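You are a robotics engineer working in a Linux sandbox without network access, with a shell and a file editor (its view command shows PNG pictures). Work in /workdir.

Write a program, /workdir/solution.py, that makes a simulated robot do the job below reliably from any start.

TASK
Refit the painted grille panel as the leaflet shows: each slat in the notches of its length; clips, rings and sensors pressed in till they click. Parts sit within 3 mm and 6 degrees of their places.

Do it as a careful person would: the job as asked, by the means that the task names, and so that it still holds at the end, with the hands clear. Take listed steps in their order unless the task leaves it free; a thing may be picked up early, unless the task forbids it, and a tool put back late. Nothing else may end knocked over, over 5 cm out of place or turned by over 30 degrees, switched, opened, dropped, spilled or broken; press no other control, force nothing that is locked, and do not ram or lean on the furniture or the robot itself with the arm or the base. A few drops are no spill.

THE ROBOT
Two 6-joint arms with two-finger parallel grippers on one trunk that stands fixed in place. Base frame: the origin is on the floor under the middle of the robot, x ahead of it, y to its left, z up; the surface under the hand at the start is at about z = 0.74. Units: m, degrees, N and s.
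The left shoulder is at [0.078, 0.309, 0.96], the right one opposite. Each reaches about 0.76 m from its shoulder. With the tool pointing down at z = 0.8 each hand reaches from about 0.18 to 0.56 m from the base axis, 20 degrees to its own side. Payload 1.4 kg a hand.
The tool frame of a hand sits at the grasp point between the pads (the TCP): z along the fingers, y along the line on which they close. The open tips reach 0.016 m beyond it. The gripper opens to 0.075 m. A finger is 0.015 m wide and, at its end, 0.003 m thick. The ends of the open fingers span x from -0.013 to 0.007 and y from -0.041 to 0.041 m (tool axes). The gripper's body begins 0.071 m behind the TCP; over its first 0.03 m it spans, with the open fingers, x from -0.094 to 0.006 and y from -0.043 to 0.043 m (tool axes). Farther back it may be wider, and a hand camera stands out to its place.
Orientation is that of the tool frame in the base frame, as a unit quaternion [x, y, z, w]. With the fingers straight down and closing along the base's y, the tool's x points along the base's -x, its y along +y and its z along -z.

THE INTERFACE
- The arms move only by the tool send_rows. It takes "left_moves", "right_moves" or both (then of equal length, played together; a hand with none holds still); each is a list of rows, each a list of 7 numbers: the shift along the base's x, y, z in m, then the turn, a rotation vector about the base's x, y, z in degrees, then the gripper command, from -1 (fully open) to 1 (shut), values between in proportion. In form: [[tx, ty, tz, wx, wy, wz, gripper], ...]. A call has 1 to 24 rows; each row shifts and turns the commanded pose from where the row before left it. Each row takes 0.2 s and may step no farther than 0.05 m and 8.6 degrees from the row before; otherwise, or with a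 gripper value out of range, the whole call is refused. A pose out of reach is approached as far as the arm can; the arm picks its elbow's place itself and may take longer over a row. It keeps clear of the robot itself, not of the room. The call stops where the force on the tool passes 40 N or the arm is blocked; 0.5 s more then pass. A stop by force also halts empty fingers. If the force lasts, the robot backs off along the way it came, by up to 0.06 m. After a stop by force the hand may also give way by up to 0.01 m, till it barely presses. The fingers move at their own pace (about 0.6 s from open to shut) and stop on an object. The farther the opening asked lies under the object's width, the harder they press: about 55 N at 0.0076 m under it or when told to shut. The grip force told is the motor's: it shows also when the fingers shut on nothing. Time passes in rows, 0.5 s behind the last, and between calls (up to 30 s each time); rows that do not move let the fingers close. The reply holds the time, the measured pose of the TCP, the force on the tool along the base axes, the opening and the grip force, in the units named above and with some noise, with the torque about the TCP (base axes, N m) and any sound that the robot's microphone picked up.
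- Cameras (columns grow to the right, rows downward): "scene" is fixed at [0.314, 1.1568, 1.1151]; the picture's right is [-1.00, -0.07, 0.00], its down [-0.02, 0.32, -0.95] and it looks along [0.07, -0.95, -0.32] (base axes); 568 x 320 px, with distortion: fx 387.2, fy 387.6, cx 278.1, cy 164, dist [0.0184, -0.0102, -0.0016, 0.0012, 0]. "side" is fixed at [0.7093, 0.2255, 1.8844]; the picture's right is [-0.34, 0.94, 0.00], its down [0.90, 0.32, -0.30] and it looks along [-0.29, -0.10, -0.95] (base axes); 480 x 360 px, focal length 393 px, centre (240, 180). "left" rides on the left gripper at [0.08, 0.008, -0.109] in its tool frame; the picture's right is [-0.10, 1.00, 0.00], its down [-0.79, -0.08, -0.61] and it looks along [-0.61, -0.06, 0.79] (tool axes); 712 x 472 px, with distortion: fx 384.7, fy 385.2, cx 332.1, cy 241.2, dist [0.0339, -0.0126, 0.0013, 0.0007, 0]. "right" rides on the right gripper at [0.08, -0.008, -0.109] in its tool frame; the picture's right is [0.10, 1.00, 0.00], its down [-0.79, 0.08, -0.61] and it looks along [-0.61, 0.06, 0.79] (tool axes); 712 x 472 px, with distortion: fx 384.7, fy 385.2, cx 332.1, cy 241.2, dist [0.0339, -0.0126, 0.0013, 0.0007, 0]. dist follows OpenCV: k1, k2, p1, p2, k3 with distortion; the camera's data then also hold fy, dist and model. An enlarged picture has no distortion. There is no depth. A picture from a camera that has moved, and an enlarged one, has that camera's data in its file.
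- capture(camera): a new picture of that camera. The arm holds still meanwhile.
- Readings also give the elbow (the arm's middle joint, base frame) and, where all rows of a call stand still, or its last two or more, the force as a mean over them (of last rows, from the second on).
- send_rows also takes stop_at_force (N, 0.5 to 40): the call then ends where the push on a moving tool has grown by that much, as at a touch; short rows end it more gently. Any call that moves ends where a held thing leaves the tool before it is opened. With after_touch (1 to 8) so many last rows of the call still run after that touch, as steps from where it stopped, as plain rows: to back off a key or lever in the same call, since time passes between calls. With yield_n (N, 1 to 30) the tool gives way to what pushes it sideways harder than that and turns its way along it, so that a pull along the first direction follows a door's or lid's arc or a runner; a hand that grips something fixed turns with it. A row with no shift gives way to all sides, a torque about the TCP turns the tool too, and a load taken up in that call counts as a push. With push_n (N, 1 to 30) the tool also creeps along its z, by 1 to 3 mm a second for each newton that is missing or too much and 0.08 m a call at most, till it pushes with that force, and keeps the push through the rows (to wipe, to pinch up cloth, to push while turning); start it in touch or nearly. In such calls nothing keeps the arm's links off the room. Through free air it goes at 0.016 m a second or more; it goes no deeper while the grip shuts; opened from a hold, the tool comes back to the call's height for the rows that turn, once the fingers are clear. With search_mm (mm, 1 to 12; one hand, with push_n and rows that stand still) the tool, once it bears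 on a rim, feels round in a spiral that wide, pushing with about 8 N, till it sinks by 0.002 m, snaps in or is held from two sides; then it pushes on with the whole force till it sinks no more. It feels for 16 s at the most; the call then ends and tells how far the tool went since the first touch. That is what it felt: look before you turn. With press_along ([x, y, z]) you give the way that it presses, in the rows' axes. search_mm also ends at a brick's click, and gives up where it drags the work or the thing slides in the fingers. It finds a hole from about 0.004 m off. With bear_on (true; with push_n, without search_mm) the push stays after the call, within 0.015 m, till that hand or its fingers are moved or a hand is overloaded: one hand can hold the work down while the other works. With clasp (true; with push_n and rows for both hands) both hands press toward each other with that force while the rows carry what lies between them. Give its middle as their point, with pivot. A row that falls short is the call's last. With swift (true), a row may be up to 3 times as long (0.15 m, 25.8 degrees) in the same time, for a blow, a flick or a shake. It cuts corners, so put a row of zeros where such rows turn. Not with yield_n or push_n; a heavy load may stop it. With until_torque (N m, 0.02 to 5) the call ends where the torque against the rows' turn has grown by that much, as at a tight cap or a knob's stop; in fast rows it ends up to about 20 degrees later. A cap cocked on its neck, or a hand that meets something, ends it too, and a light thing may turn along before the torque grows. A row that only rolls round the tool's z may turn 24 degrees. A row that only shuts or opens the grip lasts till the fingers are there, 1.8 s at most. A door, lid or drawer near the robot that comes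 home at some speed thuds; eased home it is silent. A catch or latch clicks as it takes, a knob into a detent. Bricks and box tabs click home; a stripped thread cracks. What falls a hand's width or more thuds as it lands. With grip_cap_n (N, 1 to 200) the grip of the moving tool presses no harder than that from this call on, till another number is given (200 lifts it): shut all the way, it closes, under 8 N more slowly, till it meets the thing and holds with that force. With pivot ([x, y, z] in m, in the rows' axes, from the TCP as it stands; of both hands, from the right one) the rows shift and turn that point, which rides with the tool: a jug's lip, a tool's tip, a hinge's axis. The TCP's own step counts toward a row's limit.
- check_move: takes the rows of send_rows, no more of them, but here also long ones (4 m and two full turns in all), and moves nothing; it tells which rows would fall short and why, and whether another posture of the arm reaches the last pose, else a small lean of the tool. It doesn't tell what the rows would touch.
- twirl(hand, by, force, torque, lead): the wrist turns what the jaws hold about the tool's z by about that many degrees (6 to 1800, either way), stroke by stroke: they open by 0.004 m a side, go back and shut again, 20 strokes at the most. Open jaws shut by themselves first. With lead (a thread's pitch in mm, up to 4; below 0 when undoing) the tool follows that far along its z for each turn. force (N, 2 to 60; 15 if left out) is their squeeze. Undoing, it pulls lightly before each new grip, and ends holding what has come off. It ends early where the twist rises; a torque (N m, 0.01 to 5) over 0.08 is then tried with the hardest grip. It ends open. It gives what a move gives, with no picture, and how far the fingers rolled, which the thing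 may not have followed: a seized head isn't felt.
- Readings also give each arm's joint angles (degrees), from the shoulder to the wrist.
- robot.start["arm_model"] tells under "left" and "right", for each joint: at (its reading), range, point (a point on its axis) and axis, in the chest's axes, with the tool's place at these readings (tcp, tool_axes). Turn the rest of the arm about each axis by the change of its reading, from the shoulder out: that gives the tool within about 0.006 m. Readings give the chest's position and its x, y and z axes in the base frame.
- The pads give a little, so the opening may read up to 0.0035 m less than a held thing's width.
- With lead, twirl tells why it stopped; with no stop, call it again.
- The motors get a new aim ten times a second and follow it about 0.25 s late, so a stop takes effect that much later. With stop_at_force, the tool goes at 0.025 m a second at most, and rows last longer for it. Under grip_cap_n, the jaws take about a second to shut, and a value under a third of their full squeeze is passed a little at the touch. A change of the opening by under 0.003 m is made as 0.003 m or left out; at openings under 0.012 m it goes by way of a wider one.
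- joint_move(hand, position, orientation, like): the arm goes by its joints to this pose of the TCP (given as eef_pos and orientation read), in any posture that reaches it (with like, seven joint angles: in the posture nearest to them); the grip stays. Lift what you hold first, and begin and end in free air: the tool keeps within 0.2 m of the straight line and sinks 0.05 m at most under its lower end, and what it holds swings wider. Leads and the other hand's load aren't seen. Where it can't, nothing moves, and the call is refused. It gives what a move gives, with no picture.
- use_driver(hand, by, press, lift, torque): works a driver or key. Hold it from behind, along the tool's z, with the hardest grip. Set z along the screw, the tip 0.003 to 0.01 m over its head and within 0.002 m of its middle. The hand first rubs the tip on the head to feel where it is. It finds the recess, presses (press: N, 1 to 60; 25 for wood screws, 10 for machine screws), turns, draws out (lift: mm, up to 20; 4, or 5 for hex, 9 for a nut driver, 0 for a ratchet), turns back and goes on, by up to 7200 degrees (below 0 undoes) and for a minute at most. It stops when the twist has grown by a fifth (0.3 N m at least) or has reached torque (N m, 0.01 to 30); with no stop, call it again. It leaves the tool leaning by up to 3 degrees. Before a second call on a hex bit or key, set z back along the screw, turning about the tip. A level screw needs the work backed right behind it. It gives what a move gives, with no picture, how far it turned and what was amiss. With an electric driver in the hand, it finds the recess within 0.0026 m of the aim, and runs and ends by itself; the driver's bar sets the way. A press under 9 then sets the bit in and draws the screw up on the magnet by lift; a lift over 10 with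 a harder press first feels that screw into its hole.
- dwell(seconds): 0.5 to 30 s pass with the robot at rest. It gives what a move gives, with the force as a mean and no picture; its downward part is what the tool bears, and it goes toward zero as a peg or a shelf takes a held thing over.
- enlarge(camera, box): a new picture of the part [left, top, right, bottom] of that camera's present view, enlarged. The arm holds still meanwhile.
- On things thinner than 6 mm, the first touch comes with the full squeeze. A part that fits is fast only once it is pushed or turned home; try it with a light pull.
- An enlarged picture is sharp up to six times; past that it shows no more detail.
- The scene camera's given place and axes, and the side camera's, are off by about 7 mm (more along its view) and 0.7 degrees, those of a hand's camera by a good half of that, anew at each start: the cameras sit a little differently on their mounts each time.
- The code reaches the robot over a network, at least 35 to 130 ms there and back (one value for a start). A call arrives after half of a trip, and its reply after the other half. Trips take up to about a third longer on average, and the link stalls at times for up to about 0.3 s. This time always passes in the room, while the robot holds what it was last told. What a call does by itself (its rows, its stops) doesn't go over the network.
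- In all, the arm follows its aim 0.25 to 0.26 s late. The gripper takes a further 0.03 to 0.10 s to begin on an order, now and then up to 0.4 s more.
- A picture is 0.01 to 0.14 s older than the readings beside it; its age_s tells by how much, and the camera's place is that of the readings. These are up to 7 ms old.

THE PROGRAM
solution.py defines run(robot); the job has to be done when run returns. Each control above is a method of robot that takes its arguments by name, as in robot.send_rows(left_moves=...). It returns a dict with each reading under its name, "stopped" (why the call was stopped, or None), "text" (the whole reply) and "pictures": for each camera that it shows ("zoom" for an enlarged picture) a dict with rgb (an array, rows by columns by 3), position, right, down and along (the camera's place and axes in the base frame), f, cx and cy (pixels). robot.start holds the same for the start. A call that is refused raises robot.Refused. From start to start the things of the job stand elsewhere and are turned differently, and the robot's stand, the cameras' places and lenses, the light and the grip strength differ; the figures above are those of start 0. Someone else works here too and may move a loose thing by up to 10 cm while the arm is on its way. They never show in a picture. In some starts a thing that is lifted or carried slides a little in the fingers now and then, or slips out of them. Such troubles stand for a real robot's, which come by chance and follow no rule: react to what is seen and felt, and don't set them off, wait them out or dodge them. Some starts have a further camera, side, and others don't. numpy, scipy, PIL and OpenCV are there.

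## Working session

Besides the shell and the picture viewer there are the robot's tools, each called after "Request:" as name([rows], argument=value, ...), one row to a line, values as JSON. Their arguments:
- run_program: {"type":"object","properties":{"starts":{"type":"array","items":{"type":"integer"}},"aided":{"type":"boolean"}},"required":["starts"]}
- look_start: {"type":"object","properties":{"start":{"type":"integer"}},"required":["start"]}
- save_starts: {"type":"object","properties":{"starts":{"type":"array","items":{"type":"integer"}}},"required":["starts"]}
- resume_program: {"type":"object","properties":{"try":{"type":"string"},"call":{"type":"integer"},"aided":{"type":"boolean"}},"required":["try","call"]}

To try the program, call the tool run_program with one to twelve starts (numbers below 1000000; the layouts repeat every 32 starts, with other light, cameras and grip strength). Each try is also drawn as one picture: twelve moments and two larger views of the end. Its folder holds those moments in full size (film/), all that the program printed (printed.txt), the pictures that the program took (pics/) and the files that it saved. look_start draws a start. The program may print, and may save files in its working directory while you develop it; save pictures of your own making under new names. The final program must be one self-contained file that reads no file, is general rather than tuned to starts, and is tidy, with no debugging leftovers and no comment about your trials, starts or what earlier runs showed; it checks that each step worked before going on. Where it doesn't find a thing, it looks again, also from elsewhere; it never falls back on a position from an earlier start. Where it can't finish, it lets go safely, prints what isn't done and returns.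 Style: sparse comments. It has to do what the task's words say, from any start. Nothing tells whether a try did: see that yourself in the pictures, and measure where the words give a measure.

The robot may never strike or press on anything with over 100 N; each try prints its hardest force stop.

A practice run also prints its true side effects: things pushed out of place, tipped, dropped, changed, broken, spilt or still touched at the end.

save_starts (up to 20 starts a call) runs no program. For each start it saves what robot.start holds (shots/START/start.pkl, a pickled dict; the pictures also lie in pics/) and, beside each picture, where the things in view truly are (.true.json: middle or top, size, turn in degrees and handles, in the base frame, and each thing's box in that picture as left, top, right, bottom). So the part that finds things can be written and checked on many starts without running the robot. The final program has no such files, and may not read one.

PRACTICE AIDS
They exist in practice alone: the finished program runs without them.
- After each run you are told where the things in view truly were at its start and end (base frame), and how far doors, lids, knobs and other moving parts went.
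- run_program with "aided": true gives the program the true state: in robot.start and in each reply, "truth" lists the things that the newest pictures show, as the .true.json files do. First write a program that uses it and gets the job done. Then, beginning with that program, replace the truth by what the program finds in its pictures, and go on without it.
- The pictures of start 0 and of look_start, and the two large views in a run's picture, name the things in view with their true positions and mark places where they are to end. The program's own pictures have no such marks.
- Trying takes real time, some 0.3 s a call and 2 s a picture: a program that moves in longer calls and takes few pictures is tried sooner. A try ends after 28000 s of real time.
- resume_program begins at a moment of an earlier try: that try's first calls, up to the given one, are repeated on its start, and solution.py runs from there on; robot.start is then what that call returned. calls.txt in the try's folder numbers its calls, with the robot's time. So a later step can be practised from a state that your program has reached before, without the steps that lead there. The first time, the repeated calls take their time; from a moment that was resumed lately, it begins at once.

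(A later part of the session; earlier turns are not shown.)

View /workdir/runs/023_start19/film.png

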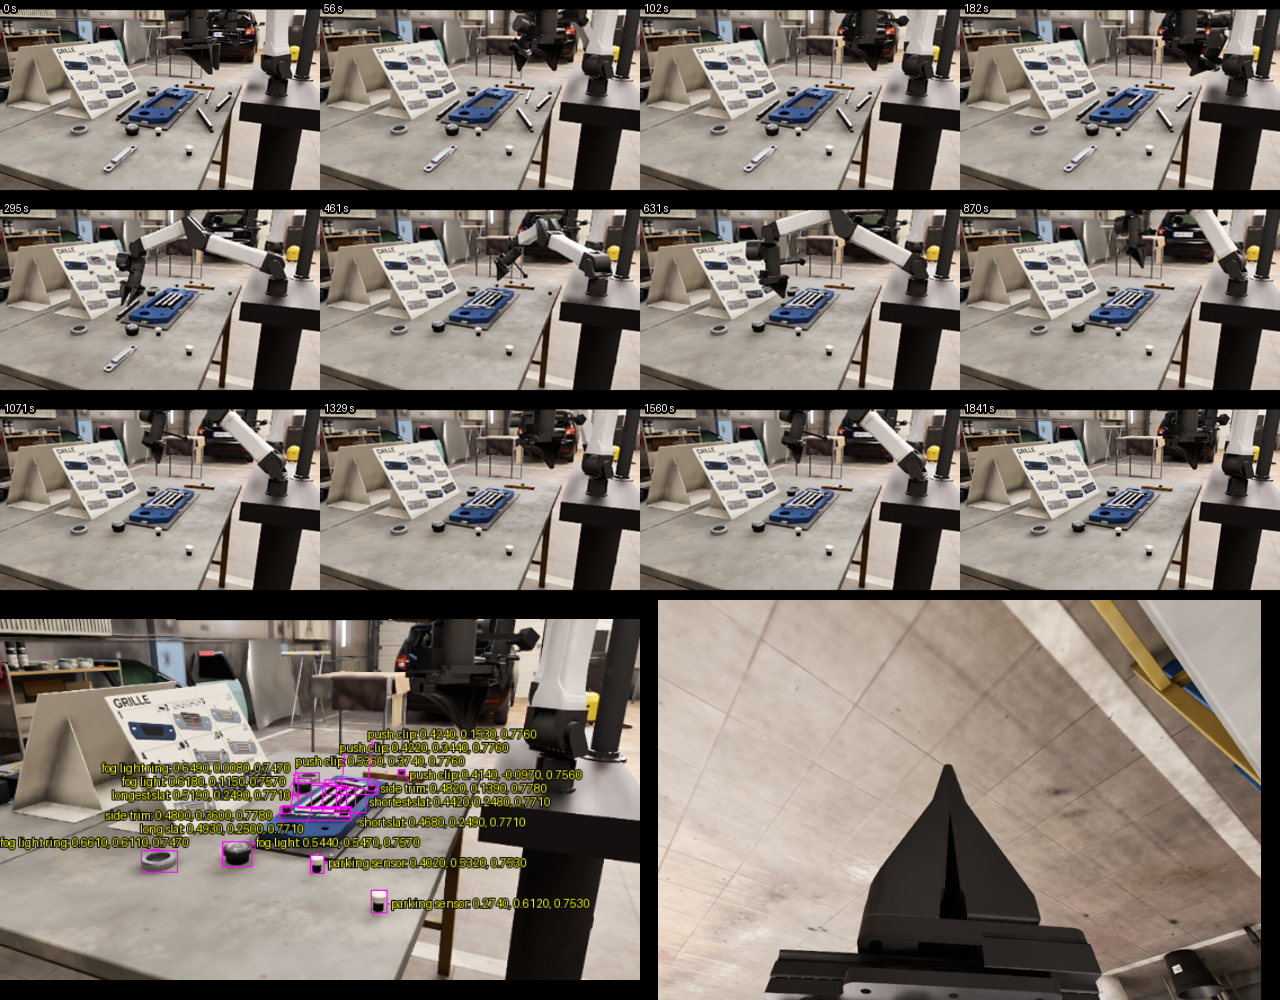

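```bash
cd /workdir && cat src/e_arm.py src/f_plan.py
```

```text
# ---------------------------------------------------------------- kinematics and its calibration

class Chain:
    """An arm's kinematics, for many poses at once. Angles: azimuth, shoulder, elbow, wrist pitch, wrist swing, roll."""

    def __init__(self, model, chest):
        joints = [k for k, (low, high) in enumerate(model["range"]) if high > low]
        points = apply(chest, np.array(model["point"])[joints])
        axes = unit(np.array(model["axis"])[joints] @ chest[:3, :3].T)
        tool = chest @ frame(model["tool_axes"], model["tcp"])
        wrist = points[5] + axes[5] * ((points[4] - points[5]) @ axes[5])
        self.base = np.r_[points[0, :2], points[1, 2]]
        self.offset = norm(points[1] - self.base)
        self.links = np.array([norm(points[2] - points[1]), norm(points[3] - points[2]), norm(wrist - points[3])])
        self.wrist = apply(inv(tool), wrist)
        at = self.angles(tool)[0]
        turned = self.pose(at + 0.01 * np.eye(6))
        signs = np.sign([gap(tool, T)[3:] @ axis for T, axis in zip(turned, axes)])
        spans = (np.array(model["range"])[joints] - np.array(model["at"])[joints, None]) * DEG
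        self.limits = np.sort(at[:, None] + signs[:, None] * spans, 1)

    def joints(self, q):
        """Where the elbow, the wrist's pitch joint and the wrist's middle are."""
        pitch = np.cumsum(q[..., 1:4], -1)
        out, up = self.offset + np.cumsum(self.links * np.sin(pitch), -1), np.cumsum(self.links * np.cos(pitch), -1)
        return self.base + np.stack([out * np.cos(q[..., :1]), out * np.sin(q[..., :1]), up], -1)

    def pose(self, q):
        T = turn(2, q[..., 0]) @ turn(1, q[..., 1:4].sum(-1)) @ turn(0, q[..., 4]) @ turn(2, q[..., 5])
        T[..., :3, 3] = self.joints(q)[..., 2, :] - T[..., :3, :3] @ self.wrist
        return T

    def angles(self, T):
        """The angles for poses, or for the nearest ones in reach, and by how much those fall short."""
        wrist = T[..., :3, 3] + T[..., :3, :3] @ self.wrist - self.base
        azimuth = np.arctan2(wrist[..., 1], wrist[..., 0])
        M = turn(2, -azimuth) @ T
        pitch = np.arctan2(M[..., 0, 2], M[..., 2, 2]) % (2 * np.pi)
        upper, fore, last = self.links
        out = np.hypot(wrist[..., 0], wrist[..., 1]) - self.offset - last * np.sin(pitch)
        up = wrist[..., 2] - last * np.cos(pitch)
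        longest = np.sqrt(upper ** 2 + fore ** 2 + 2 * upper * fore * np.cos(4 * DEG))
        length = np.minimum(np.hypot(out, up), longest)
        elbow = np.arccos(np.clip((length ** 2 - upper ** 2 - fore ** 2) / (2 * upper * fore), -1, 1))
        shoulder = np.arctan2(out, up) - np.arctan2(fore * np.sin(elbow), upper + fore * np.cos(elbow))
        swing, roll = -np.arcsin(np.clip(M[..., 1, 2], -1, 1)), np.arctan2(M[..., 1, 0], M[..., 1, 1])
        return np.stack([azimuth, shoulder, elbow, pitch - shoulder - elbow, swing, roll], -1), np.hypot(out, up) - length

    def slack(self, q):
        """How far the joint that is nearest to its limit is from it; a straight elbow counts as a limit."""
        return np.minimum(np.minimum(q - self.limits[:, 0], self.limits[:, 1] - q).min(-1), q[..., 2] - 10 * DEG)


UNMODELLED = np.diag([(0.7 * MM) ** 2] * 3 + [(0.13 * DEG) ** 2] * 3)


def weight_moments(q):
    lean = np.sin(np.cumsum(q[..., 1:4], -1)) * (0.76, 0.47, 0.15)
    return np.cumsum(lean[..., ::-1], -1)[..., ::-1]


class Calibration:
    """Where the panel stands, and each arm's joint offsets, sag and camera mount, fitted to all views of the panel."""

    def __init__(self, chains):
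        self.chains = chains
        self.slots = {side: slice(6 + 15 * k, 21 + 15 * k) for k, side in enumerate(chains)}
        self.mounts = {}
        self.views = []
        self.prior = np.r_[0.5, 0.15, 0.77, 0, 0, 0, np.zeros(30)]
        arm = np.r_[[2 * DEG] * 6, [0.8 * DEG] * 3, [0.7 * MM] * 3, [0.25 * DEG] * 3]
        self.sigma = np.r_[0.3, 0.3, 3 * MM, 0.1 * DEG, 0.1 * DEG, 20 * DEG, arm, arm]
        self.values = self.prior.copy()
        self.spread = np.diag(self.sigma)

    def panel(self, values=None):
        return nudge(np.eye(4), (self.values if values is None else values)[:6])

    def mount(self, side, values=None):
        """The camera's pose in the tool frame. It is only turned about the fingertips, which so stay where they are seen."""
        own = (self.values if values is None else values)[self.slots[side]]
        return moved(self.mounts[side], np.r_[0, 0, 0, own[12:]], 15 * MM * UP)

    def offsets(self, side, q, values=None):
        own = (self.values if values is None else values)[self.slots[side]]
        result = np.zeros(q.shape) + own[:6]
        result[..., 1:4] += own[6:9] * weight_moments(q)
        return result

    def tool(self, side, q, values=None):
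        """The true pose in the world for angles as they are read."""
        own = (self.values if values is None else values)[self.slots[side]]
        return inv(self.panel(values)) @ self.chains[side].pose(q + self.offsets(side, q, values)) @ shift(*own[9:12])

    def angles(self, side, T):
        q, short = self.chains[side].angles(self.panel() @ T @ shift(*-self.values[self.slots[side]][9:12]))
        return q - self.offsets(side, q - self.offsets(side, q)), short

    def misses(self, values):
        result = np.zeros((len(self.views), 6))
        for side in self.mounts:
            own = [k for k, view in enumerate(self.views) if view[0] == side]
            if own:
                q, seen, weights = (np.array([self.views[k][column] for k in own]) for column in (1, 2, 3))
                model = self.tool(side, q, values) @ self.mount(side, values)
                result[own] = (weights @ gap(model, seen)[..., None])[..., 0]
        return result

    def add(self, side, q, camera, cov):
        self.views.append((side, q, camera, np.linalg.inv(np.linalg.cholesky(cov + UNMODELLED))))
        for attempt in range(3):
            misses = self.misses(self.values)
            trust = 1 / np.sqrt(1 + (misses ** 2).sum(1, keepdims=True) / (40 if attempt else 4000))
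            J = np.array([((self.misses(self.values + step) - misses) * trust).ravel() * 1e3 for step in np.diag(self.sigma) / 1e3]).T
            pull = J.T @ (misses * trust).ravel() + (self.values - self.prior) / self.sigma
            cov = np.linalg.inv(J.T @ J + np.eye(len(pull)))
            self.values = self.values - self.sigma * (cov @ pull)
        self.spread = self.sigma[:, None] * np.linalg.cholesky(cov)

    def doubt(self, side, q, play=0.0):
        """The covariance of the camera's pose as it is reckoned for these angles, if each has so much play."""
        poses = [self.tool(side, q, values) @ self.mount(side, values) for values in self.values + self.spread.T / 100]
        poses += list(self.tool(side, q + play / 100 * np.eye(6)) @ self.mount(side))
        J = gap(self.tool(side, q) @ self.mount(side), np.array(poses)) * 100
        return J.T @ J + UNMODELLED


# ---------------------------------------------------------------- an arm

OPEN = 75 * MM


class Trouble(Exception):
    """A step didn't go as planned."""


class Gone(Trouble):
    """A part is no longer where it was."""

    def __init__(self, part, why):
        super().__init__(f"a {part.kind.name} {why}")
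        self.part = part


class Arm:
    """Moves in the world's frame. Rows always start from the pose as read, so each move also mends the last one's error."""

    def __init__(self, robot, side, calibration):
        self.robot, self.side, self.calibration = robot, side, calibration
        self.chain = calibration.chains[side]
        self.take(robot.start)
        self.opening = self.width
        self.lens = robot.start["pictures"][side]
        self.nominal_mount = inv(self.read) @ camera_pose(self.lens)
        calibration.mounts[side] = self.nominal_mount
        self.error = np.zeros(6)
        self.clicked = False
        self.load, self.hold, self.origin = None, None, None
        self.failures = []

    def take(self, reply):
        self.read = pose(Rotation.from_quat(reply[self.side + "_orientation"]).as_matrix(), reply[self.side + "_eef_pos"])
        self.q = self.chain.angles(self.read)[0]
        self.width = reply[self.side + "_gripper_width"]
        self.force = np.array(reply[self.side + "_contact_force"])

    @property
    def mount(self):
        return self.calibration.mount(self.side)

    @property
    def tool(self):
        return nudge(self.calibration.tool(self.side, self.q), self.error)

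    @property
    def base(self):
        return apply(inv(self.calibration.panel()), self.chain.base)

    def reach(self, poses):
        return np.linalg.norm(poses[:, :2, 3] - self.base[:2], axis=1)

    def send(self, steps, **options):
        """Plays steps (shift, turn) as rows. Returns why they were stopped, or None."""
        grip = float(np.clip(1 - 2 * self.opening / OPEN, -1, 1))
        rows = [[*map(float, step[:3]), *map(float, step[3:] / DEG), grip] for step in np.asarray(steps, float)]
        for batch in batches(rows, 24):
            try:
                reply = self.robot.send_rows(**{self.side + "_moves": batch}, **options)
            except self.robot.Refused as refusal:
                raise Trouble(f"a move was refused: {refusal}")
            self.take(reply)
            self.clicked |= any(sound in str(reply.get("heard")) for sound in ("snap", "click"))
            if "heard" in reply:  # dev
                note("heard", reply["heard"])
            if self.load is not None:
                self.load.T = self.tool @ self.hold
                if self.width < 3 * MM or "left the tool" in str(reply["stopped"]):
                    part, self.load = self.load, None
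                    raise Gone(part, "slipped out of the fingers")
            if reply["stopped"] or "out of reach" in reply["text"]:
                note("stopped", reply["stopped"])
                return reply["stopped"] or "out of reach"
        return None

    def readings(self, poses):
        return self.chain.pose(self.calibration.angles(self.side, np.array([nudge(T, -self.error) for T in poses]))[0])

    def steps(self, legs, pace=35 * MM):
        """Steps along legs of poses, with a halt between one leg and the next. A load is carried gently."""
        steps, here = [], self.read
        pace, swing = (pace, 7 * DEG) if self.load is None else (min(pace, 18 * MM), 4.5 * DEG)
        for leg in legs:
            aims = np.concatenate([[here], self.readings(leg)])
            moves = gap(aims[:-1], aims[1:])
            times = np.r_[0, np.cumsum(np.maximum(np.linalg.norm(moves[:, :3], axis=1) / pace, np.linalg.norm(moves[:, 3:], axis=1) / swing) + 1e-6)]
            marks = np.interp(np.linspace(0, times[-1], int(np.ceil(times[-1])) + 1), times, np.arange(len(aims)))
            index = np.minimum(marks.astype(int), len(moves) - 1)
            aims = np.array([nudge(aims[k], (mark - k) * moves[k]) for k, mark in zip(index, marks)])
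            steps += [np.zeros(6)] * bool(steps) + list(gap(aims[:-1], aims[1:]))
            here = aims[-1]
        return steps

    def move(self, *poses, pace=35 * MM, **options):
        return self.send(self.steps([[T] for T in poses], pace), **options)

    def trace(self, poses):
        """A row for each pose after the first, which stands for the present command. For moves in contact."""
        aims = self.readings(poses)
        return self.send(gap(aims[:-1], aims[1:]))

    def press(self, force):
        return self.send(np.zeros((4, 6)), push_n=force, press_along=[0, 0, -1])

    def settle(self, T, within=0.5 * MM, lever=0.06, tries=4):
        """Moves to T and mends what the joints' friction leaves over. An angle counts as its arc at lever."""
        for _ in range(tries):
            miss = gap(self.tool, T)
            if norm(miss[:3]) < within and norm(miss[3:]) * lever < within:
                break
            if self.move(T):
                raise Trouble("the hand was stopped on its way")

    def withdraw(self, T):
        """Moves out of contact to T. After a push the command lies deep under the hand, so this may take several moves."""
        for _ in range(4):
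            if self.move(T, pace=10 * MM) == "out of reach" or norm(gap(self.tool, T)[:3]) < 4 * MM:
                break

    def grip(self, opening):
        self.opening = min(opening, OPEN)
        self.send([np.zeros(6)])

    def picture(self):
        return self.robot.capture(camera=self.side)["pictures"][self.side]

    def view(self, picture):
        view = View(picture, self.tool @ self.mount, [(hand_shape(self.width), inv(self.mount))])
        view.source = self.side, self.q
        return view

    def look(self):
        picture = self.picture()
        self.read = camera_pose(picture) @ inv(self.nominal_mount)
        self.q = self.chain.angles(self.read)[0]
        return self.view(picture)


# ---------------------------------------------------------------- keeping clear of things

class Relief:
    """How high everything stands over the table, in whole mm on a 1 mm grid, widened by each of MARGINS."""

    LOW, CELLS, MARGINS = np.array([-0.75, -0.9]), (1400, 1800), (0, 2, 5, 12)

    def __init__(self, placed, under=None):
        heights = np.zeros(self.CELLS, np.uint8) if under is None else under.maps[0].copy()
        for shape, T in placed:
            for corners, planes in zip(shape.corners, Scene([(shape, T)]).planes):
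                cells = (apply(T, corners)[:, :2] - self.LOW) / MM
                low, high = np.clip([cells.min(0), cells.max(0) + 1], 0, self.CELLS).astype(int)
                x, y = (self.LOW[k] + (np.arange(low[k], high[k]) + 0.5) * MM for k in (0, 1))
                top, bottom = np.full((len(x), len(y)), 9.0), np.full((len(x), len(y)), -9.0)
                for a, b, c, d in np.unique(planes, axis=0):
                    level = -(a * x[:, None] + b * y + d) / (c if abs(c) > 1e-6 else 1e-6)
                    top, bottom = (np.minimum(top, level), bottom) if c > -1e-6 else (top, np.maximum(bottom, level))
                patch = heights[low[0]:high[0], low[1]:high[1]]
                patch[:] = np.maximum(patch, np.clip((top - TABLE) / MM + 0.5, 0, 255) * (top > bottom))
        self.maps = np.array([cv2.dilate(heights, cv2.getStructuringElement(cv2.MORPH_ELLIPSE, (2 * m + 1,) * 2)) for m in self.MARGINS])

    def height(self, points, level=0):
        cell = np.clip((points[..., :2] - self.LOW) / MM, 0, np.array(self.CELLS) - 1).astype(np.int32)
        return self.maps[level, cell[..., 0], cell[..., 1]] * MM + TABLE

    def depth(self, poses, points, level, floor=TABLE):
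        """How far points riding on each pose lie under the relief; those marked for it keep 5 mm more away."""
        wide = points[:, 3].astype(int)
        levels, result = np.maximum(level, 2 * wide), []
        for batch in batches(poses, 500):
            placed = apply(batch.astype(np.float32), points[:, :3])
            result.append((np.maximum(self.height(placed, levels), floor) + 5 * MM * wide - placed[..., 2]).max(1))
        return np.concatenate(result + [[]])


def tool_turn(yaw, tilt=0.0, lean=0.0):
    """yaw: where the camera faces. tilt: the fingers point ahead, the camera dips. lean: they point aside."""
    return spin(yaw) @ turn(1, -tilt) @ turn(0, lean) @ turn(1, np.pi)


def strain(arm, poses):
    """What poses cost for being near the arm's limits; infinite beyond them."""
    q, short = arm.calibration.angles(arm.side, poses)
    slack = arm.chain.slack(q)
    return np.where((short > 0) | (slack < 3 * DEG), np.inf, 2 * np.maximum(1 - slack / (18 * DEG), 0) ** 2)


def misgivings(arm, poses):
    """What poses cost for being like those at which the arm has failed."""
    near = [(np.linalg.norm(poses[:, :3, 3] - T[:3, 3], axis=1) < 50 * MM) & ((poses[:, :3, :3] * T[:3, :3]).sum((1, 2)) > 1 + 2 * np.cos(20 * DEG))
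            for T in arm.failures]
    return 3.0 * sum(near)


def route(arm, goal, points, relief, above=14 * MM):
    """Legs of poses that take the hand and its load to goal over everything in between, or None."""
    start = arm.tool
    ends = arm.calibration.angles(arm.side, np.array([start, goal]))[0]
    middle = ends.mean(0)
    tucked = np.r_[middle[0], 10 * DEG, 95 * DEG, 75 * DEG, 0, middle[5]]
    low, high = (arm.chain.limits + (5 * DEG, -5 * DEG)).T
    low[2] = 12 * DEG
    s = np.linspace(0, 1, 41)
    found = []
    for pull in (0, 0.4, 0.8):
        q = ends[0] + s[:, None] * (ends[1] - ends[0]) + pull * np.sin(np.pi * s)[:, None] * (tucked - middle)
        poses = arm.calibration.tool(arm.side, q)
        poses[:, 2, 3] = np.interp(s, (0, 1), (start[2, 3], goal[2, 3]))
        lowest = poses[:, 2, 3].copy()
        for _ in range(3):
            poses[:, 2, 3] = heights = arch(poses[:, 2, 3] + np.maximum(relief.depth(poses, points, 3, TALLEST) + above, 0))
            q = arm.calibration.angles(arm.side, poses)[0]
            within = np.clip(q, low, high)
            poses = arm.calibration.tool(arm.side, within)
            within[:, 1] -= (heights - poses[:, 2, 3]) / np.maximum(arm.reach(poses), 0.2)
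            poses = arm.calibration.tool(arm.side, within)
        if relief.depth(poses, points, 2).max() < -above / 2:
            found.append(((poses[:, 2, 3] - lowest).max() + 0.1 * pull + 0.5 * np.maximum(low - q, q - high).max().clip(0), poses))
    if not found:
        return None
    poses = min(found, key=lambda item: item[0])[1]
    rises, sinks = norm(gap(start, poses[0])[:3]) > 3 * MM, norm(gap(goal, poses[-1])[:3]) > 3 * MM
    return [poses[:1]] * rises + [poses[1:] if sinks else [*poses[1:-1], goal]] + [[goal]] * sinks


def arch(heights):
    """The lowest curve over these heights that has no dip."""
    return np.minimum(np.maximum.accumulate(heights), np.maximum.accumulate(heights[::-1])[::-1])


def viewpoints(arm, targets, distance, points, relief):
    """Tool poses whose camera shows the targets just ahead of the fingertips, and what each costs."""
    target = targets.mean(0)
    radial = heading(target - arm.base)
    yaw, tilt, farther = grid(radial + span(110 * DEG, 22 * DEG), np.arange(-30, 41, 10) * DEG, (0.75, 1)).T
    poses = tool_turn(yaw, tilt)
    rays = poses[:, :3, :3] @ arm.mount[:3, :3] @ unit((0, -0.27, 1))
    poses[:, :3, 3] = target - rays * (distance * farther)[:, None] - poses[:, :3, :3] @ arm.mount[:3, 3]
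    cost = strain(arm, poses) + 2 * misgivings(arm, poses) + 12 * (1 + rays[:, 2]) + 4 * (1 - farther)
    cost += 0.3 * np.abs(arm.calibration.angles(arm.side, poses)[0] - arm.q).max(1)
    cost += 20 * (sharpness(arm.view(arm.lens), poses @ arm.mount, targets) == 0).mean(1)
    cost[relief.depth(poses, points, 3) > -12 * MM] = np.inf
    return poses, cost
```

```bash
cd /workdir && cat src/g_bench.py src/h_grasp.py
```

```text
# ---------------------------------------------------------------- what is known of the bench

class Bench:
    """The arms, and all that their cameras have shown."""

    def __init__(self, robot):
        chest = frame(robot.start["chest axes"], robot.start["chest position"])
        self.robot = robot
        self.calibration = Calibration({side: Chain(robot.start["arm_model"][side], chest) for side in ("left", "right")})
        self.arms = [Arm(robot, side, self.calibration) for side in ("left", "right")]
        self.parts = []
        self.refuted = []
        self.parked = set()
        self.leaflet = None
        self.blocks = []
        self.fixed = None
        self.table = None
        self.surveyed = self.fallen = False
        self.greys = {arm.side: [] for arm in self.arms}

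    def from_base(self, T):
        return inv(self.calibration.panel()) @ T

    def fixtures(self):
        unknown = (box_shape((570, 950), (-250, 600), (740, 900)), self.from_base(np.eye(4)))
        return [(PANEL, np.eye(4)), (STAND, self.from_base(np.eye(4))), unknown if self.leaflet is None else (LEAFLET, self.leaflet)] + self.blocks

    def placed(self, but=None):
        return [(part.shape, part.T) for part in self.parts if part is not but]

    def relief(self, but=None):
        if not self.surveyed:
            return Relief(self.fixtures() + [(box_shape((-750, 650), (-900, 900), (-30, 50)), np.eye(4))])
        if self.fixed is None:
            self.fixed = Relief(self.fixtures())
        return Relief(self.placed(but), self.fixed)

    def outline_of(self, arm):
        points = hand_points(arm.opening if arm.load is None else arm.width, arm.mount[:3, 3])
        if arm.load is None:
            return points
        load = apply(arm.hold, arm.load.shape.points)
        return np.vstack([points, np.c_[load, np.zeros(len(load))]])

    def travel(self, arm, goal, opening=0.0):
        for other in self.arms:
            if other is not arm:
                self.park(other)
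        self.parked.discard(arm.side)
        self.follow(arm, goal, opening)

    def follow(self, arm, goal, opening=0.0):
        relief = self.relief(arm.load)
        depth = relief.depth(arm.tool[None], self.outline_of(arm), 2)[0]
        if depth > -3 * MM:
            arm.withdraw(raised(arm.tool, depth + 12 * MM))
        if arm.load is None:
            arm.opening = opening
        for _ in range(3):
            legs = route(arm, goal, self.outline_of(arm), relief)
            if legs is None:
                break
            stopped = arm.send(arm.steps(legs))
            arm.error = np.zeros(6)
            miss = gap(arm.tool, goal)
            note("travel", arm.side, (goal[:3, 3] / MM).round(), "miss", (miss[:3] / MM).round(1), (miss[3:] / DEG).round(1), stopped)
            if norm(miss[:3]) < 15 * MM and norm(miss[3:]) < 6 * DEG:
                return
            note("SHORT", stopped)
            if stopped not in (None, "out of reach"):
                arm.move(raised(arm.tool, 30 * MM))
        arm.failures.append(goal)
        raise Trouble("the hand finds no clear way")

    def park(self, arm):
        if arm.side not in self.parked:
            outward = np.sign(arm.chain.base[1])
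            self.follow(arm, self.calibration.tool(arm.side, np.array([55 * outward, -5, 95, 85, 0, 0]) * DEG))
            self.parked.add(arm.side)

    def look(self, arm):
        view = arm.look()
        if arm.load is not None:
            arm.load.T = arm.tool @ arm.hold
        view.located = self.locate(arm, view)
        self.greys[arm.side] += filter(None, [view.table_grey()])
        view.grey = np.median(self.greys[arm.side][-9:] or [view.grey])
        return view

    def locate(self, arm, view):
        """Finds the panel in a view, which tells where the hand truly is and sharpens the calibration."""
        laden, others = copy.copy(view), self.placed(arm.load)
        if arm.load is not None:
            laden.riders = view.riders + [(arm.load.shape, inv(arm.mount) @ arm.hold)]
        cov = self.calibration.doubt(arm.side, arm.q)
        doubt = np.sqrt(np.trace(cov[:3, :3])) + 0.3 * np.sqrt(np.trace(cov[3:, 3:]))
        if doubt > 12 * MM:
            share, start = sight_panel(view, span(12 * DEG if self.calibration.views else np.pi, 3 * DEG))
            note("paint", round(share, 2))
            if share < 0.12:
                return False
            start = refine([laden], PANEL, start, 4 * cov, view.eye, others, ((16, 8), (12, 6)), np.eye(4)).T
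            fit = pin_down([laden], PANEL, start, 4 * cov, view.eye, others, 0.8, np.eye(4), np.diag([3 * MM] * 3 + [0.7 * DEG] * 3) ** 2)
        else:
            fit = pin_down([laden], PANEL, np.eye(4), 4 * cov, view.eye, others, 0.8, guesses=2 * cov)
            if fit.count > 30 and fit.score < 0.85:
                cov = self.calibration.doubt(arm.side, arm.q, 0.8 * DEG)
                wider = pin_down([laden], PANEL, np.eye(4), 4 * cov, view.eye, others, guesses=cov)
                note("wider", round(fit.score, 2), fit.count, round(wider.score, 2), wider.count)
                fit = wider if wider.score > fit.score + 0.06 and wider.count > 30 else fit
        note("locate", arm.side, "doubt", round(doubt / MM, 1), "score", round(fit.score, 2), fit.count, "off", (gap(view.T, inv(fit.T) @ view.T) / UNITS).round(2))
        if fit.count < 16 or fit.score < 0.7 + 0.004 * max(50 - fit.count, 0):
            return False
        view.T = inv(fit.T) @ view.T
        self.calibration.add(arm.side, arm.q, view.T, fit.cov)
        arm.error = gap(self.calibration.tool(arm.side, arm.q), view.T @ inv(arm.mount))
        return True

    def view_of(self, targets, distance, arms=None, unlike=(), axis=(0, 0, 0), steep=False):
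        """A view of some points by the arm that has the best one, from another side (of axis) than the views in unlike."""
        for attempt in range(4):
            arm, T = self.viewpoint(np.reshape(targets, (-1, 3)), distance, arms or self.arms, unlike, axis, steep)
            try:
                self.travel(arm, T)
                return self.look(arm)
            except Trouble:
                if attempt == 3:
                    raise

    def viewpoint(self, targets, distance, arms, unlike, axis, steep):
        relief, options = self.relief(), []
        across = np.eye(3) - np.outer(axis, axis)
        for arm in arms:
            poses, cost = viewpoints(arm, targets, distance, self.outline_of(arm), relief)
            cameras = poses @ arm.mount
            cost += 30 * steep * (1 - unit(cameras[:, :3, 3] - targets.mean(0))[:, 2])
            for view in unlike:
                turned = np.linalg.norm(gap(view.T, cameras)[:, 3:], axis=1)
                parallax = np.arccos(np.clip(unit((cameras[:, :3, 3] - targets.mean(0)) @ across) @ unit((view.eye - targets.mean(0)) @ across), -1, 1))
                cost = cost + 5 * np.maximum(1 - turned / (70 * DEG), 0) + 6 * np.maximum(1 - parallax / (35 * DEG), 0)
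            options.append((cost.min() + 2 * (arm.side in self.parked), arm, poses[cost.argmin()]))
        cost, arm, T = min(options, key=lambda option: option[0])
        if not np.isfinite(cost):
            raise Trouble("no camera can be brought there")
        return arm, T

    def measure_mounts(self):
        for arm in self.arms:
            picture = self.robot.start["pictures"][arm.side]
            for _ in range(3):
                mount, score = fit_fingers([View(picture, arm.nominal_mount)], arm.width)
                note("fingers", arm.side, round(score, 2), (gap(arm.nominal_mount, mount)[:3] / MM).round(1))
                if score > 0.7:
                    self.calibration.mounts[arm.side] = mount
                    break
                arm.move(shift(0.03, 0, 0.01) @ arm.tool)
                picture = arm.picture()
            arm.grip(0)

    def find_panel(self):
        for x, y in ((0.48, 0.15), (0.48, 0.4), (0.48, -0.1), (0.33, 0.15), (0.6, 0.15)):
            view = self.view_of(self.from_base(shift(x, y, 0.76))[:3, 3], 0.38, self.arms[:1] if y > 0 else self.arms[1:])
            if view.located:
                return view
        raise Trouble("the panel can't be found")

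    def sweep(self, known):
        """Tool poses for each arm which, with the known views, show the whole table within reach."""
        x, y = grid(np.arange(0.18, 0.8, 0.03), np.arange(-0.51, 0.79, 0.03)).T
        cells = self.from_base(shift(x, y, 0.75))[np.hypot(x - 0.06, np.abs(y) - 0.3) < 0.76, :3, 3]
        relief = self.relief()
        cells = cells[Relief(self.fixtures()).height(cells) < TABLE + 10 * MM]
        wanted = np.ones(len(cells)) - sum(sharpness(view, view.T[None], cells)[0] for view in known)
        azimuth, out, z, yaw, tilt = grid(span(66 * DEG, 11 * DEG), (0.26, 0.34, 0.42, 0.48), (-0.03, 0.03, 0.08), span(108 * DEG, 27 * DEG), span(15 * DEG, 15 * DEG)).T
        options, gains = [], []
        for arm in self.arms:
            poses = self.from_base(shift(*arm.chain.base) @ spin(azimuth) @ shift(out, 0, z) @ tool_turn(yaw, tilt))
            poses = poses[strain(arm, poses) < 1]
            poses = poses[relief.depth(poses, self.outline_of(arm), 3) < -20 * MM]
            options += [(arm, T) for T in poses]
            sample = arm.view(arm.lens)
            gains += [sharpness(sample, batch @ arm.mount, cells) for batch in batches(poses, 200)]
        gains, chosen = np.vstack(gains), []
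        while len(chosen) < 20:
            worth = np.minimum(gains, np.maximum(wanted, 0)) @ np.maximum(wanted, 0)
            if worth.max() < 2:
                break
            chosen.append(options[worth.argmax()])
            wanted = wanted - gains[worth.argmax()]
        return chosen

    def calibrate(self, arm):
        near = np.sign(arm.base[1]) * (0.05 if arm.side == "left" else 0.14)
        views = []
        while sum(view.located for view in views) < 4 and len(views) < 8:
            views.append(self.view_of((0, near, 0), (0.33, 0.3, 0.24, 0.3)[len(views) % 4], [arm], views))
        return views

    def look_ahead(self, arm):
        """Views of the far side of the table, till one shows the leaflet."""
        views = []
        for aside, tilt in ((0, 15), (0.05, 25), (-0.05, 8)):
            self.travel(arm, self.from_base(shift(0.42, self.calibration.values[1] + aside, 0.93) @ tool_turn(0, tilt * DEG)))
            views.append(self.look(arm))
            self.leaflet = find_leaflet(views[-1])
            if self.leaflet is not None:
                break
        return views

    def visit(self, arm, poses):
        views = []
        while poses:
            apart = np.abs(self.calibration.angles(arm.side, np.array(poses))[0] - arm.q).max(1)
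            with contextlib.suppress(Trouble):
                self.travel(arm, poses.pop(apart.argmin()))
                views.append(self.look(arm))
        return views

    def survey(self):
        self.measure_mounts()
        self.scan([self.find_panel()] + self.calibrate(self.arms[0]) + self.look_ahead(self.arms[0]))
        sure = [part.corners[:, :2] for part in self.parts if part.score > 0.7]
        self.table = ConvexHull(np.vstack(sure + [PANEL.hull[:, :2]])).equations

    def scan(self, views, fallen=()):
        """Adds to some views till they show the whole table, and takes stock of what lies on it."""
        stations = self.sweep(views)
        for arm in self.arms:
            if sum(side == arm.side for side, *_ in self.calibration.views) < 3:
                views += self.calibrate(arm)
            views += self.visit(arm, [T for owner, T in stations if owner is arm])
        for view in views:
            if not view.located:
                view.T = self.calibration.tool(*view.source) @ self.calibration.mount(view.source[0])
        corners = self.from_base(shift(*grid((0.15, 0.8), (-0.53, 0.8), [0]).T))[:, :2, 3]
        self.blocks, self.fixed = [], None
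        evidence = Evidence(views, corners.min(0), corners.max(0), TABLE, self.fixtures())
        self.blocks = evidence.blocks()
        for part in self.parts:
            part.score *= 1 if part.astray else 0.6
        self.take_stock(find_parts(views, evidence, [family for family in FAMILIES if self.lacking(family)], self.fixtures(), fallen))
        self.surveyed = True
        keep("survey%d" % _REC.n, dict(views=[pack(v) for v in views], values=self.calibration.values, mounts=self.calibration.mounts))

    def lacking(self, family):
        return sum(len(kind.seats) for kind in family) - sum(part.kind in family and part.seat is not None for part in self.parts)

    def loose(self, family):
        return [part for part in self.parts if part.kind in family and part.seat is None]

    def refutations(self, part):
        alike = [other for other in self.refuted if other.kind.width == part.kind.width and abs(other.T[2, 2] - part.T[2, 2]) < 0.5]
        return sum(overlap(part, other) > 0.6 for other in alike)

    def take_stock(self, found):
        """Adds newly seen parts, and keeps the surest of each family. What a close look has refuted counts for less."""
        for part in found:
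            part.score *= (0.85 if part.score > 0.7 else 0.6) ** self.refutations(part)
        seated = [part for part in self.parts if part.seat is not None]
        loose = distinct(found + self.loose(KINDS))
        self.parts = seated + [part for family in FAMILIES for part in [part for part in loose if part.kind in family][:self.lacking(family)]]
        note("stock", [(part.kind.name[:9], round(float(part.score), 2), *(part.middle[:2] / MM).round().astype(int).tolist()) for part in self.loose(KINDS)])


# ---------------------------------------------------------------- choosing how to hold a part

TIP_CORNERS = np.array([(6.3, 0, 16), (-7.3, 0, 16)]) * MM
PADS = np.array([-0.5, 0, 12]) * MM
DETOUR = 9.0
SURE = 0.66
BACK_OFF = 90 * MM


def pinches(tilt):
    """Tool poses for these tilts, with the lowest part of the pads at the origin."""
    G = tool_turn(0.0, tilt)
    across = -0.5 + 5.3 * np.sin(np.clip(1.8 * tilt, -np.pi / 2, np.pi / 2))
    G[:, 0, 3] = -(G[:, 0, 0] * across + G[:, 0, 2] * 16) * MM
    G[:, 2, 3] = -apply(G, TIP_CORNERS)[..., 2].min(1)
    return G


@functools.lru_cache(None)
def grips(kind):
    """Ways to hold a part: the tool's poses in its frame, and what each costs. The steep ones suit a part that isn't upright."""
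    tilts = np.r_[np.arange(-54, 61, 3), -144, -132, -90, -72, 72, 90, 108, 120, 129, 135, 141, 147, 156] if kind.round else np.arange(-36, 55, 6)
    tilt, slide = grid(tilts * DEG, kind.slides).T
    G = shift(-slide, 0, kind.floor) @ pinches(tilt)
    steep = np.abs(tilt) > 65 * DEG
    G[steep, :3, 3] = kind.girth * UP - G[steep, :3, :3] @ PADS
    return G, ((np.abs(tilt) - steep * np.pi / 2) / (40 * DEG)) ** 2 + np.abs(slide - kind.slides[0]) / (40 * MM) + 2.5 * (tilt < -25 * DEG)


def stances(kind, T, G, leans=(0,), twists=(0,)):
    """Tool poses that hold a part at T in each way G: from all its like sides, leaning and twisted by these degrees."""
    if kind.round and np.abs(T[..., 2, 2]).min() > 0.9:
        sides, leans, twists = np.arange(36) * 10, (0,), (0,)
    else:
        sides = (0, 180)
        T = T @ spin(np.arctan2(T[..., 2, 1], T[..., 2, 0])) if kind.round else T
    side, lean, twist = grid(sides, leans, twists).T * DEG
    poses = T[..., None, None, :, :] @ spin(side) @ G[:, None]
    if lean.any() or twist.any():
        pads = shift(*np.moveaxis(apply(poses, PADS), -1, 0))
        level = pads @ spin(np.arctan2(poses[..., 1, 1], poses[..., 0, 1]))
        poses = level @ spin(twist) @ turn(1, lean) @ inv(level) @ poses
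    return poses, np.abs(lean) / (5 * DEG) + np.abs(twist) / (6 * DEG)


def berth(arm, poses, opening, relief):
    """What it costs to have the hand at these poses; infinite where it can't be."""
    flat, points = poses.reshape(-1, 4, 4), hand_points(opening, arm.mount[:3, 3])
    cost = strain(arm, flat)
    for level, price in ((0, np.inf), (1, 4.0), (2, 1.0), (3, 0.2)):
        open_ = np.isfinite(cost)
        cost[open_] += np.where(relief.depth(flat[open_], points, level) > -0.8 * MM, price, 0)
    open_ = np.isfinite(cost)
    cost[open_] += 0.3 * strain(arm, shift(0, 0, 35 * MM) @ flat[open_])
    return (cost + misgivings(arm, flat)).reshape(poses.shape[:-2])


def best_of(cost, *others):
    """The least cost along the last axis, and what goes with it."""
    k = tuple(np.indices(cost.shape[:-1])) + (cost.argmin(-1),)
    return cost[k], *(other[k] for other in others)


def takings(arm, kind, T, G, relief, loose=True):
    """For a part at T and each way G: the cost, pose and opening at which the arm takes it best."""
    ways = [(6, span(32 * loose, 8), (0,))]
    if loose and not kind.round:
        ways.append((13, span(24, 12), (-45, -30, -15, 15, 30, 45)))
    options = []
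    for margin, leans, twists in ways:
        opening = min(kind.width + 2 * margin * MM, OPEN)
        poses, cost = stances(kind, T, G, leans, twists)
        tips = hand_points(opening, np.zeros(3))
        foot = apply(T, kind.shape.hull)[..., 2].min(-1)[..., None, None]
        rise = np.maximum(foot + 2.4 * MM - apply(poses, tips[tips[:, 2] > 15 * MM, :3])[..., 2].min(-1), 0)
        poses[..., 2, 3] += rise
        cost = cost + np.where(rise > 5 * MM, np.inf, rise / (2 * MM)) + berth(arm, poses, opening, relief) + (margin > 6)
        options.append((cost, poses, np.full(cost.shape, opening)))
    return best_of(*(np.concatenate(column, T.ndim - 1) for column in zip(*options)))


def seizings(arm, part, relief):
    """Grips from above that will lift a part however it lies: their costs, poses and openings."""
    kind = part.kind
    yaws = np.arange(36) * 10 * DEG if kind.round else heading(part.T[:3, 0]) + np.array([0, np.pi])
    slides, depths = np.unique(np.r_[kind.slides, 0, -kind.slides]), np.array([7, 4, 2, 0]) * MM
    slide, yaw, tilt, lean, depth = grid(slides, yaws, span(57 * DEG, 3 * DEG), span(24 * DEG, 8 * DEG), depths).T
    middles, facing = apply(part.T, np.c_[slide, 0 * slide, 0 * slide + kind.girth]), spin(yaw) @ turn(0, lean)
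    across = facing[:, :3, 1]
    extents = across @ part.corners.T - (across * middles).sum(1)[:, None]
    middles += across * (extents.min(1) + extents.max(1))[:, None] / 2
    middles[:, 2] = np.maximum(middles[:, 2] - depth, part.corners[:, 2].min() + 2.4 * MM)
    poses, widths = shift(*middles.T) @ facing @ pinches(tilt), np.ptp(extents, axis=1)
    openings = np.minimum(np.round(widths / (3 * MM) + 4) * 3 * MM, OPEN)
    cost = (tilt / (40 * DEG)) ** 2 + np.abs(lean) / (8 * DEG) + (widths - widths.min()) / (3 * MM) + (7 * MM - depth) / (2 * MM)
    cost += np.abs(np.abs(slide) - kind.slides[0]) / (20 * MM)
    for opening in np.unique(openings):
        cost[openings == opening] += berth(arm, poses[openings == opening], opening, relief)
    return cost, poses, openings


def dipped(poses, degrees):
    return poses @ shift(*PADS) @ turn(1, -degrees * DEG) @ shift(*-PADS)


def puttings(arm, kind, T, G, relief, dips=(0,)):
    """For each way G that a part is held: the cost and pose at which the arm puts it at T best, dipped by such degrees."""
    poses, cost = stances(kind, T, G, span(6, 2))
    poses = np.concatenate([dipped(poses, dip) for dip in dips], -3)
    cost = np.concatenate([4 * cost + abs(dip) for dip in dips])
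    room = berth(arm, poses, kind.width + 4 * MM, relief)
    if kind.slant:
        room = np.maximum(room, berth(arm, raised(dipped(poses, kind.slant), 4 * MM), kind.width, relief))
    return best_of(cost + room, poses)


def pushings(arm, part, relief):
    """The cost and pose at which the arm's fingertips bear best on a part's top, and their opening."""
    opening = 45 * MM if part.kind is RING else 0.0
    tilt = np.arange(-15, 36, 5) * DEG
    G = tool_turn(0.0, tilt)
    G[:, 0, 3] = -(G[:, 0, 0] * (-0.5 + np.clip(tilt / (2 * DEG), -5, 5)) + G[:, 0, 2] * 16) * MM
    G[:, 2, 3] = part.corners[:, 2].max() - apply(G, TIP_CORNERS)[..., 2].min(1)
    poses = shift(*apply(part.T, part.kind.girth * UP)[:2]) @ spin(np.arange(36) * 10 * DEG) @ G[:, None]
    cost = berth(arm, poses, opening, relief) + (tilt[:, None] / (15 * DEG)) ** 2
    return *best_of(cost.ravel(), poses.reshape(-1, 4, 4)), opening


def squared(kind, hold):
    """A part's pose in the tool frame once the pads have centred it and turned it square to them."""
    if kind.round:
        R = turn_onto(hold[:3, 2], hold[:3, 2] * (1, 0, 1))
    else:
        face = hold[:3, 1 + np.abs(hold[1, 1:3]).argmax()]
        R = turn_onto(face, face * (0, 1, 0))
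    hold = shift(*PADS) @ pose(R) @ shift(*-PADS) @ hold
    hold = hold @ spin(np.arctan2(-hold[1, 0], hold[1, 1]) if kind.round else np.pi * (hold[0, 0] > 0))
    return shift(0, -apply(hold, kind.shape.middle)[1], 0) @ hold


def meeting(giver, taker, relief):
    """Where one hand passes its part to the other: the giver's pose, and the taker's grip in the part's frame."""
    kind, width = giver.load.kind, giver.load.kind.width + 24 * MM
    G, own = grips(kind)
    sides = np.arange(0, 360, 30 if kind.round else 180) * DEG
    plain = np.abs(np.arctan2(-G[:, 2, 0], -G[:, 2, 2]) - 9 * DEG) < 34 * DEG
    G, own = (spin(sides)[:, None] @ G[plain]).reshape(-1, 4, 4), np.tile(own[plain], len(sides))
    giving, taking = hand_points(giver.width + 14 * MM, giver.mount[:3, 3]), hand_points(width, taker.mount[:3, 3])
    apart = np.array([(cdist(apply(giver.hold @ grip, taking[:, :3]), giving[:, :3]) - 12 * MM * (taking[:, 3:] + giving[:, 3])).min() for grip in G])
    own = own + np.maximum(50 * MM - apart, 0) / (5 * MM)
    best = [k for k in np.argsort(own)[:30] if apart[k] > 15 * MM]
    x, y, z, yaw, tilt, lean = grid((0.33, 0.42), span(0.14, 0.07), (0.89, 0.96), np.arange(18) * 20 * DEG, span(90 * DEG, 15 * DEG), span(75 * DEG, 15 * DEG)).T
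    poses = inv(giver.calibration.panel()) @ shift(x, y, z) @ tool_turn(yaw, tilt, lean)
    poses = poses[strain(giver, poses) < 1]
    poses = poses[strain(giver, poses @ shift(0, 0, -BACK_OFF / 2)) < 1]
    poses = poses[relief.depth(poses, giving, 3) < -30 * MM]
    options = [(np.inf, None, None)]
    for k in best:
        others = poses @ giver.hold @ G[k]
        cost = own[k] + strain(giver, poses) + strain(taker, others) + strain(taker, others @ shift(0, 0, -BACK_OFF))
        elbows = [arm.chain.joints(arm.calibration.angles(arm.side, T)[0]) for arm, T in ((giver, poses), (taker, others))]
        room = (elbows[0] - elbows[1])[..., 1].min(1) if giver.side == "left" else (elbows[1] - elbows[0])[..., 1].min(1)
        cost += np.where(room < 0.14, np.inf, np.maximum(0.26 - room, 0) / 0.03) + misgivings(giver, poses)
        cost[np.isfinite(cost)] += np.where(relief.depth(others[np.isfinite(cost)], taking, 3) > -30 * MM, np.inf, 0)
        options.append((cost.min(), poses[cost.argmin()], G[k]))
    return min(options, key=lambda option: option[0])
```

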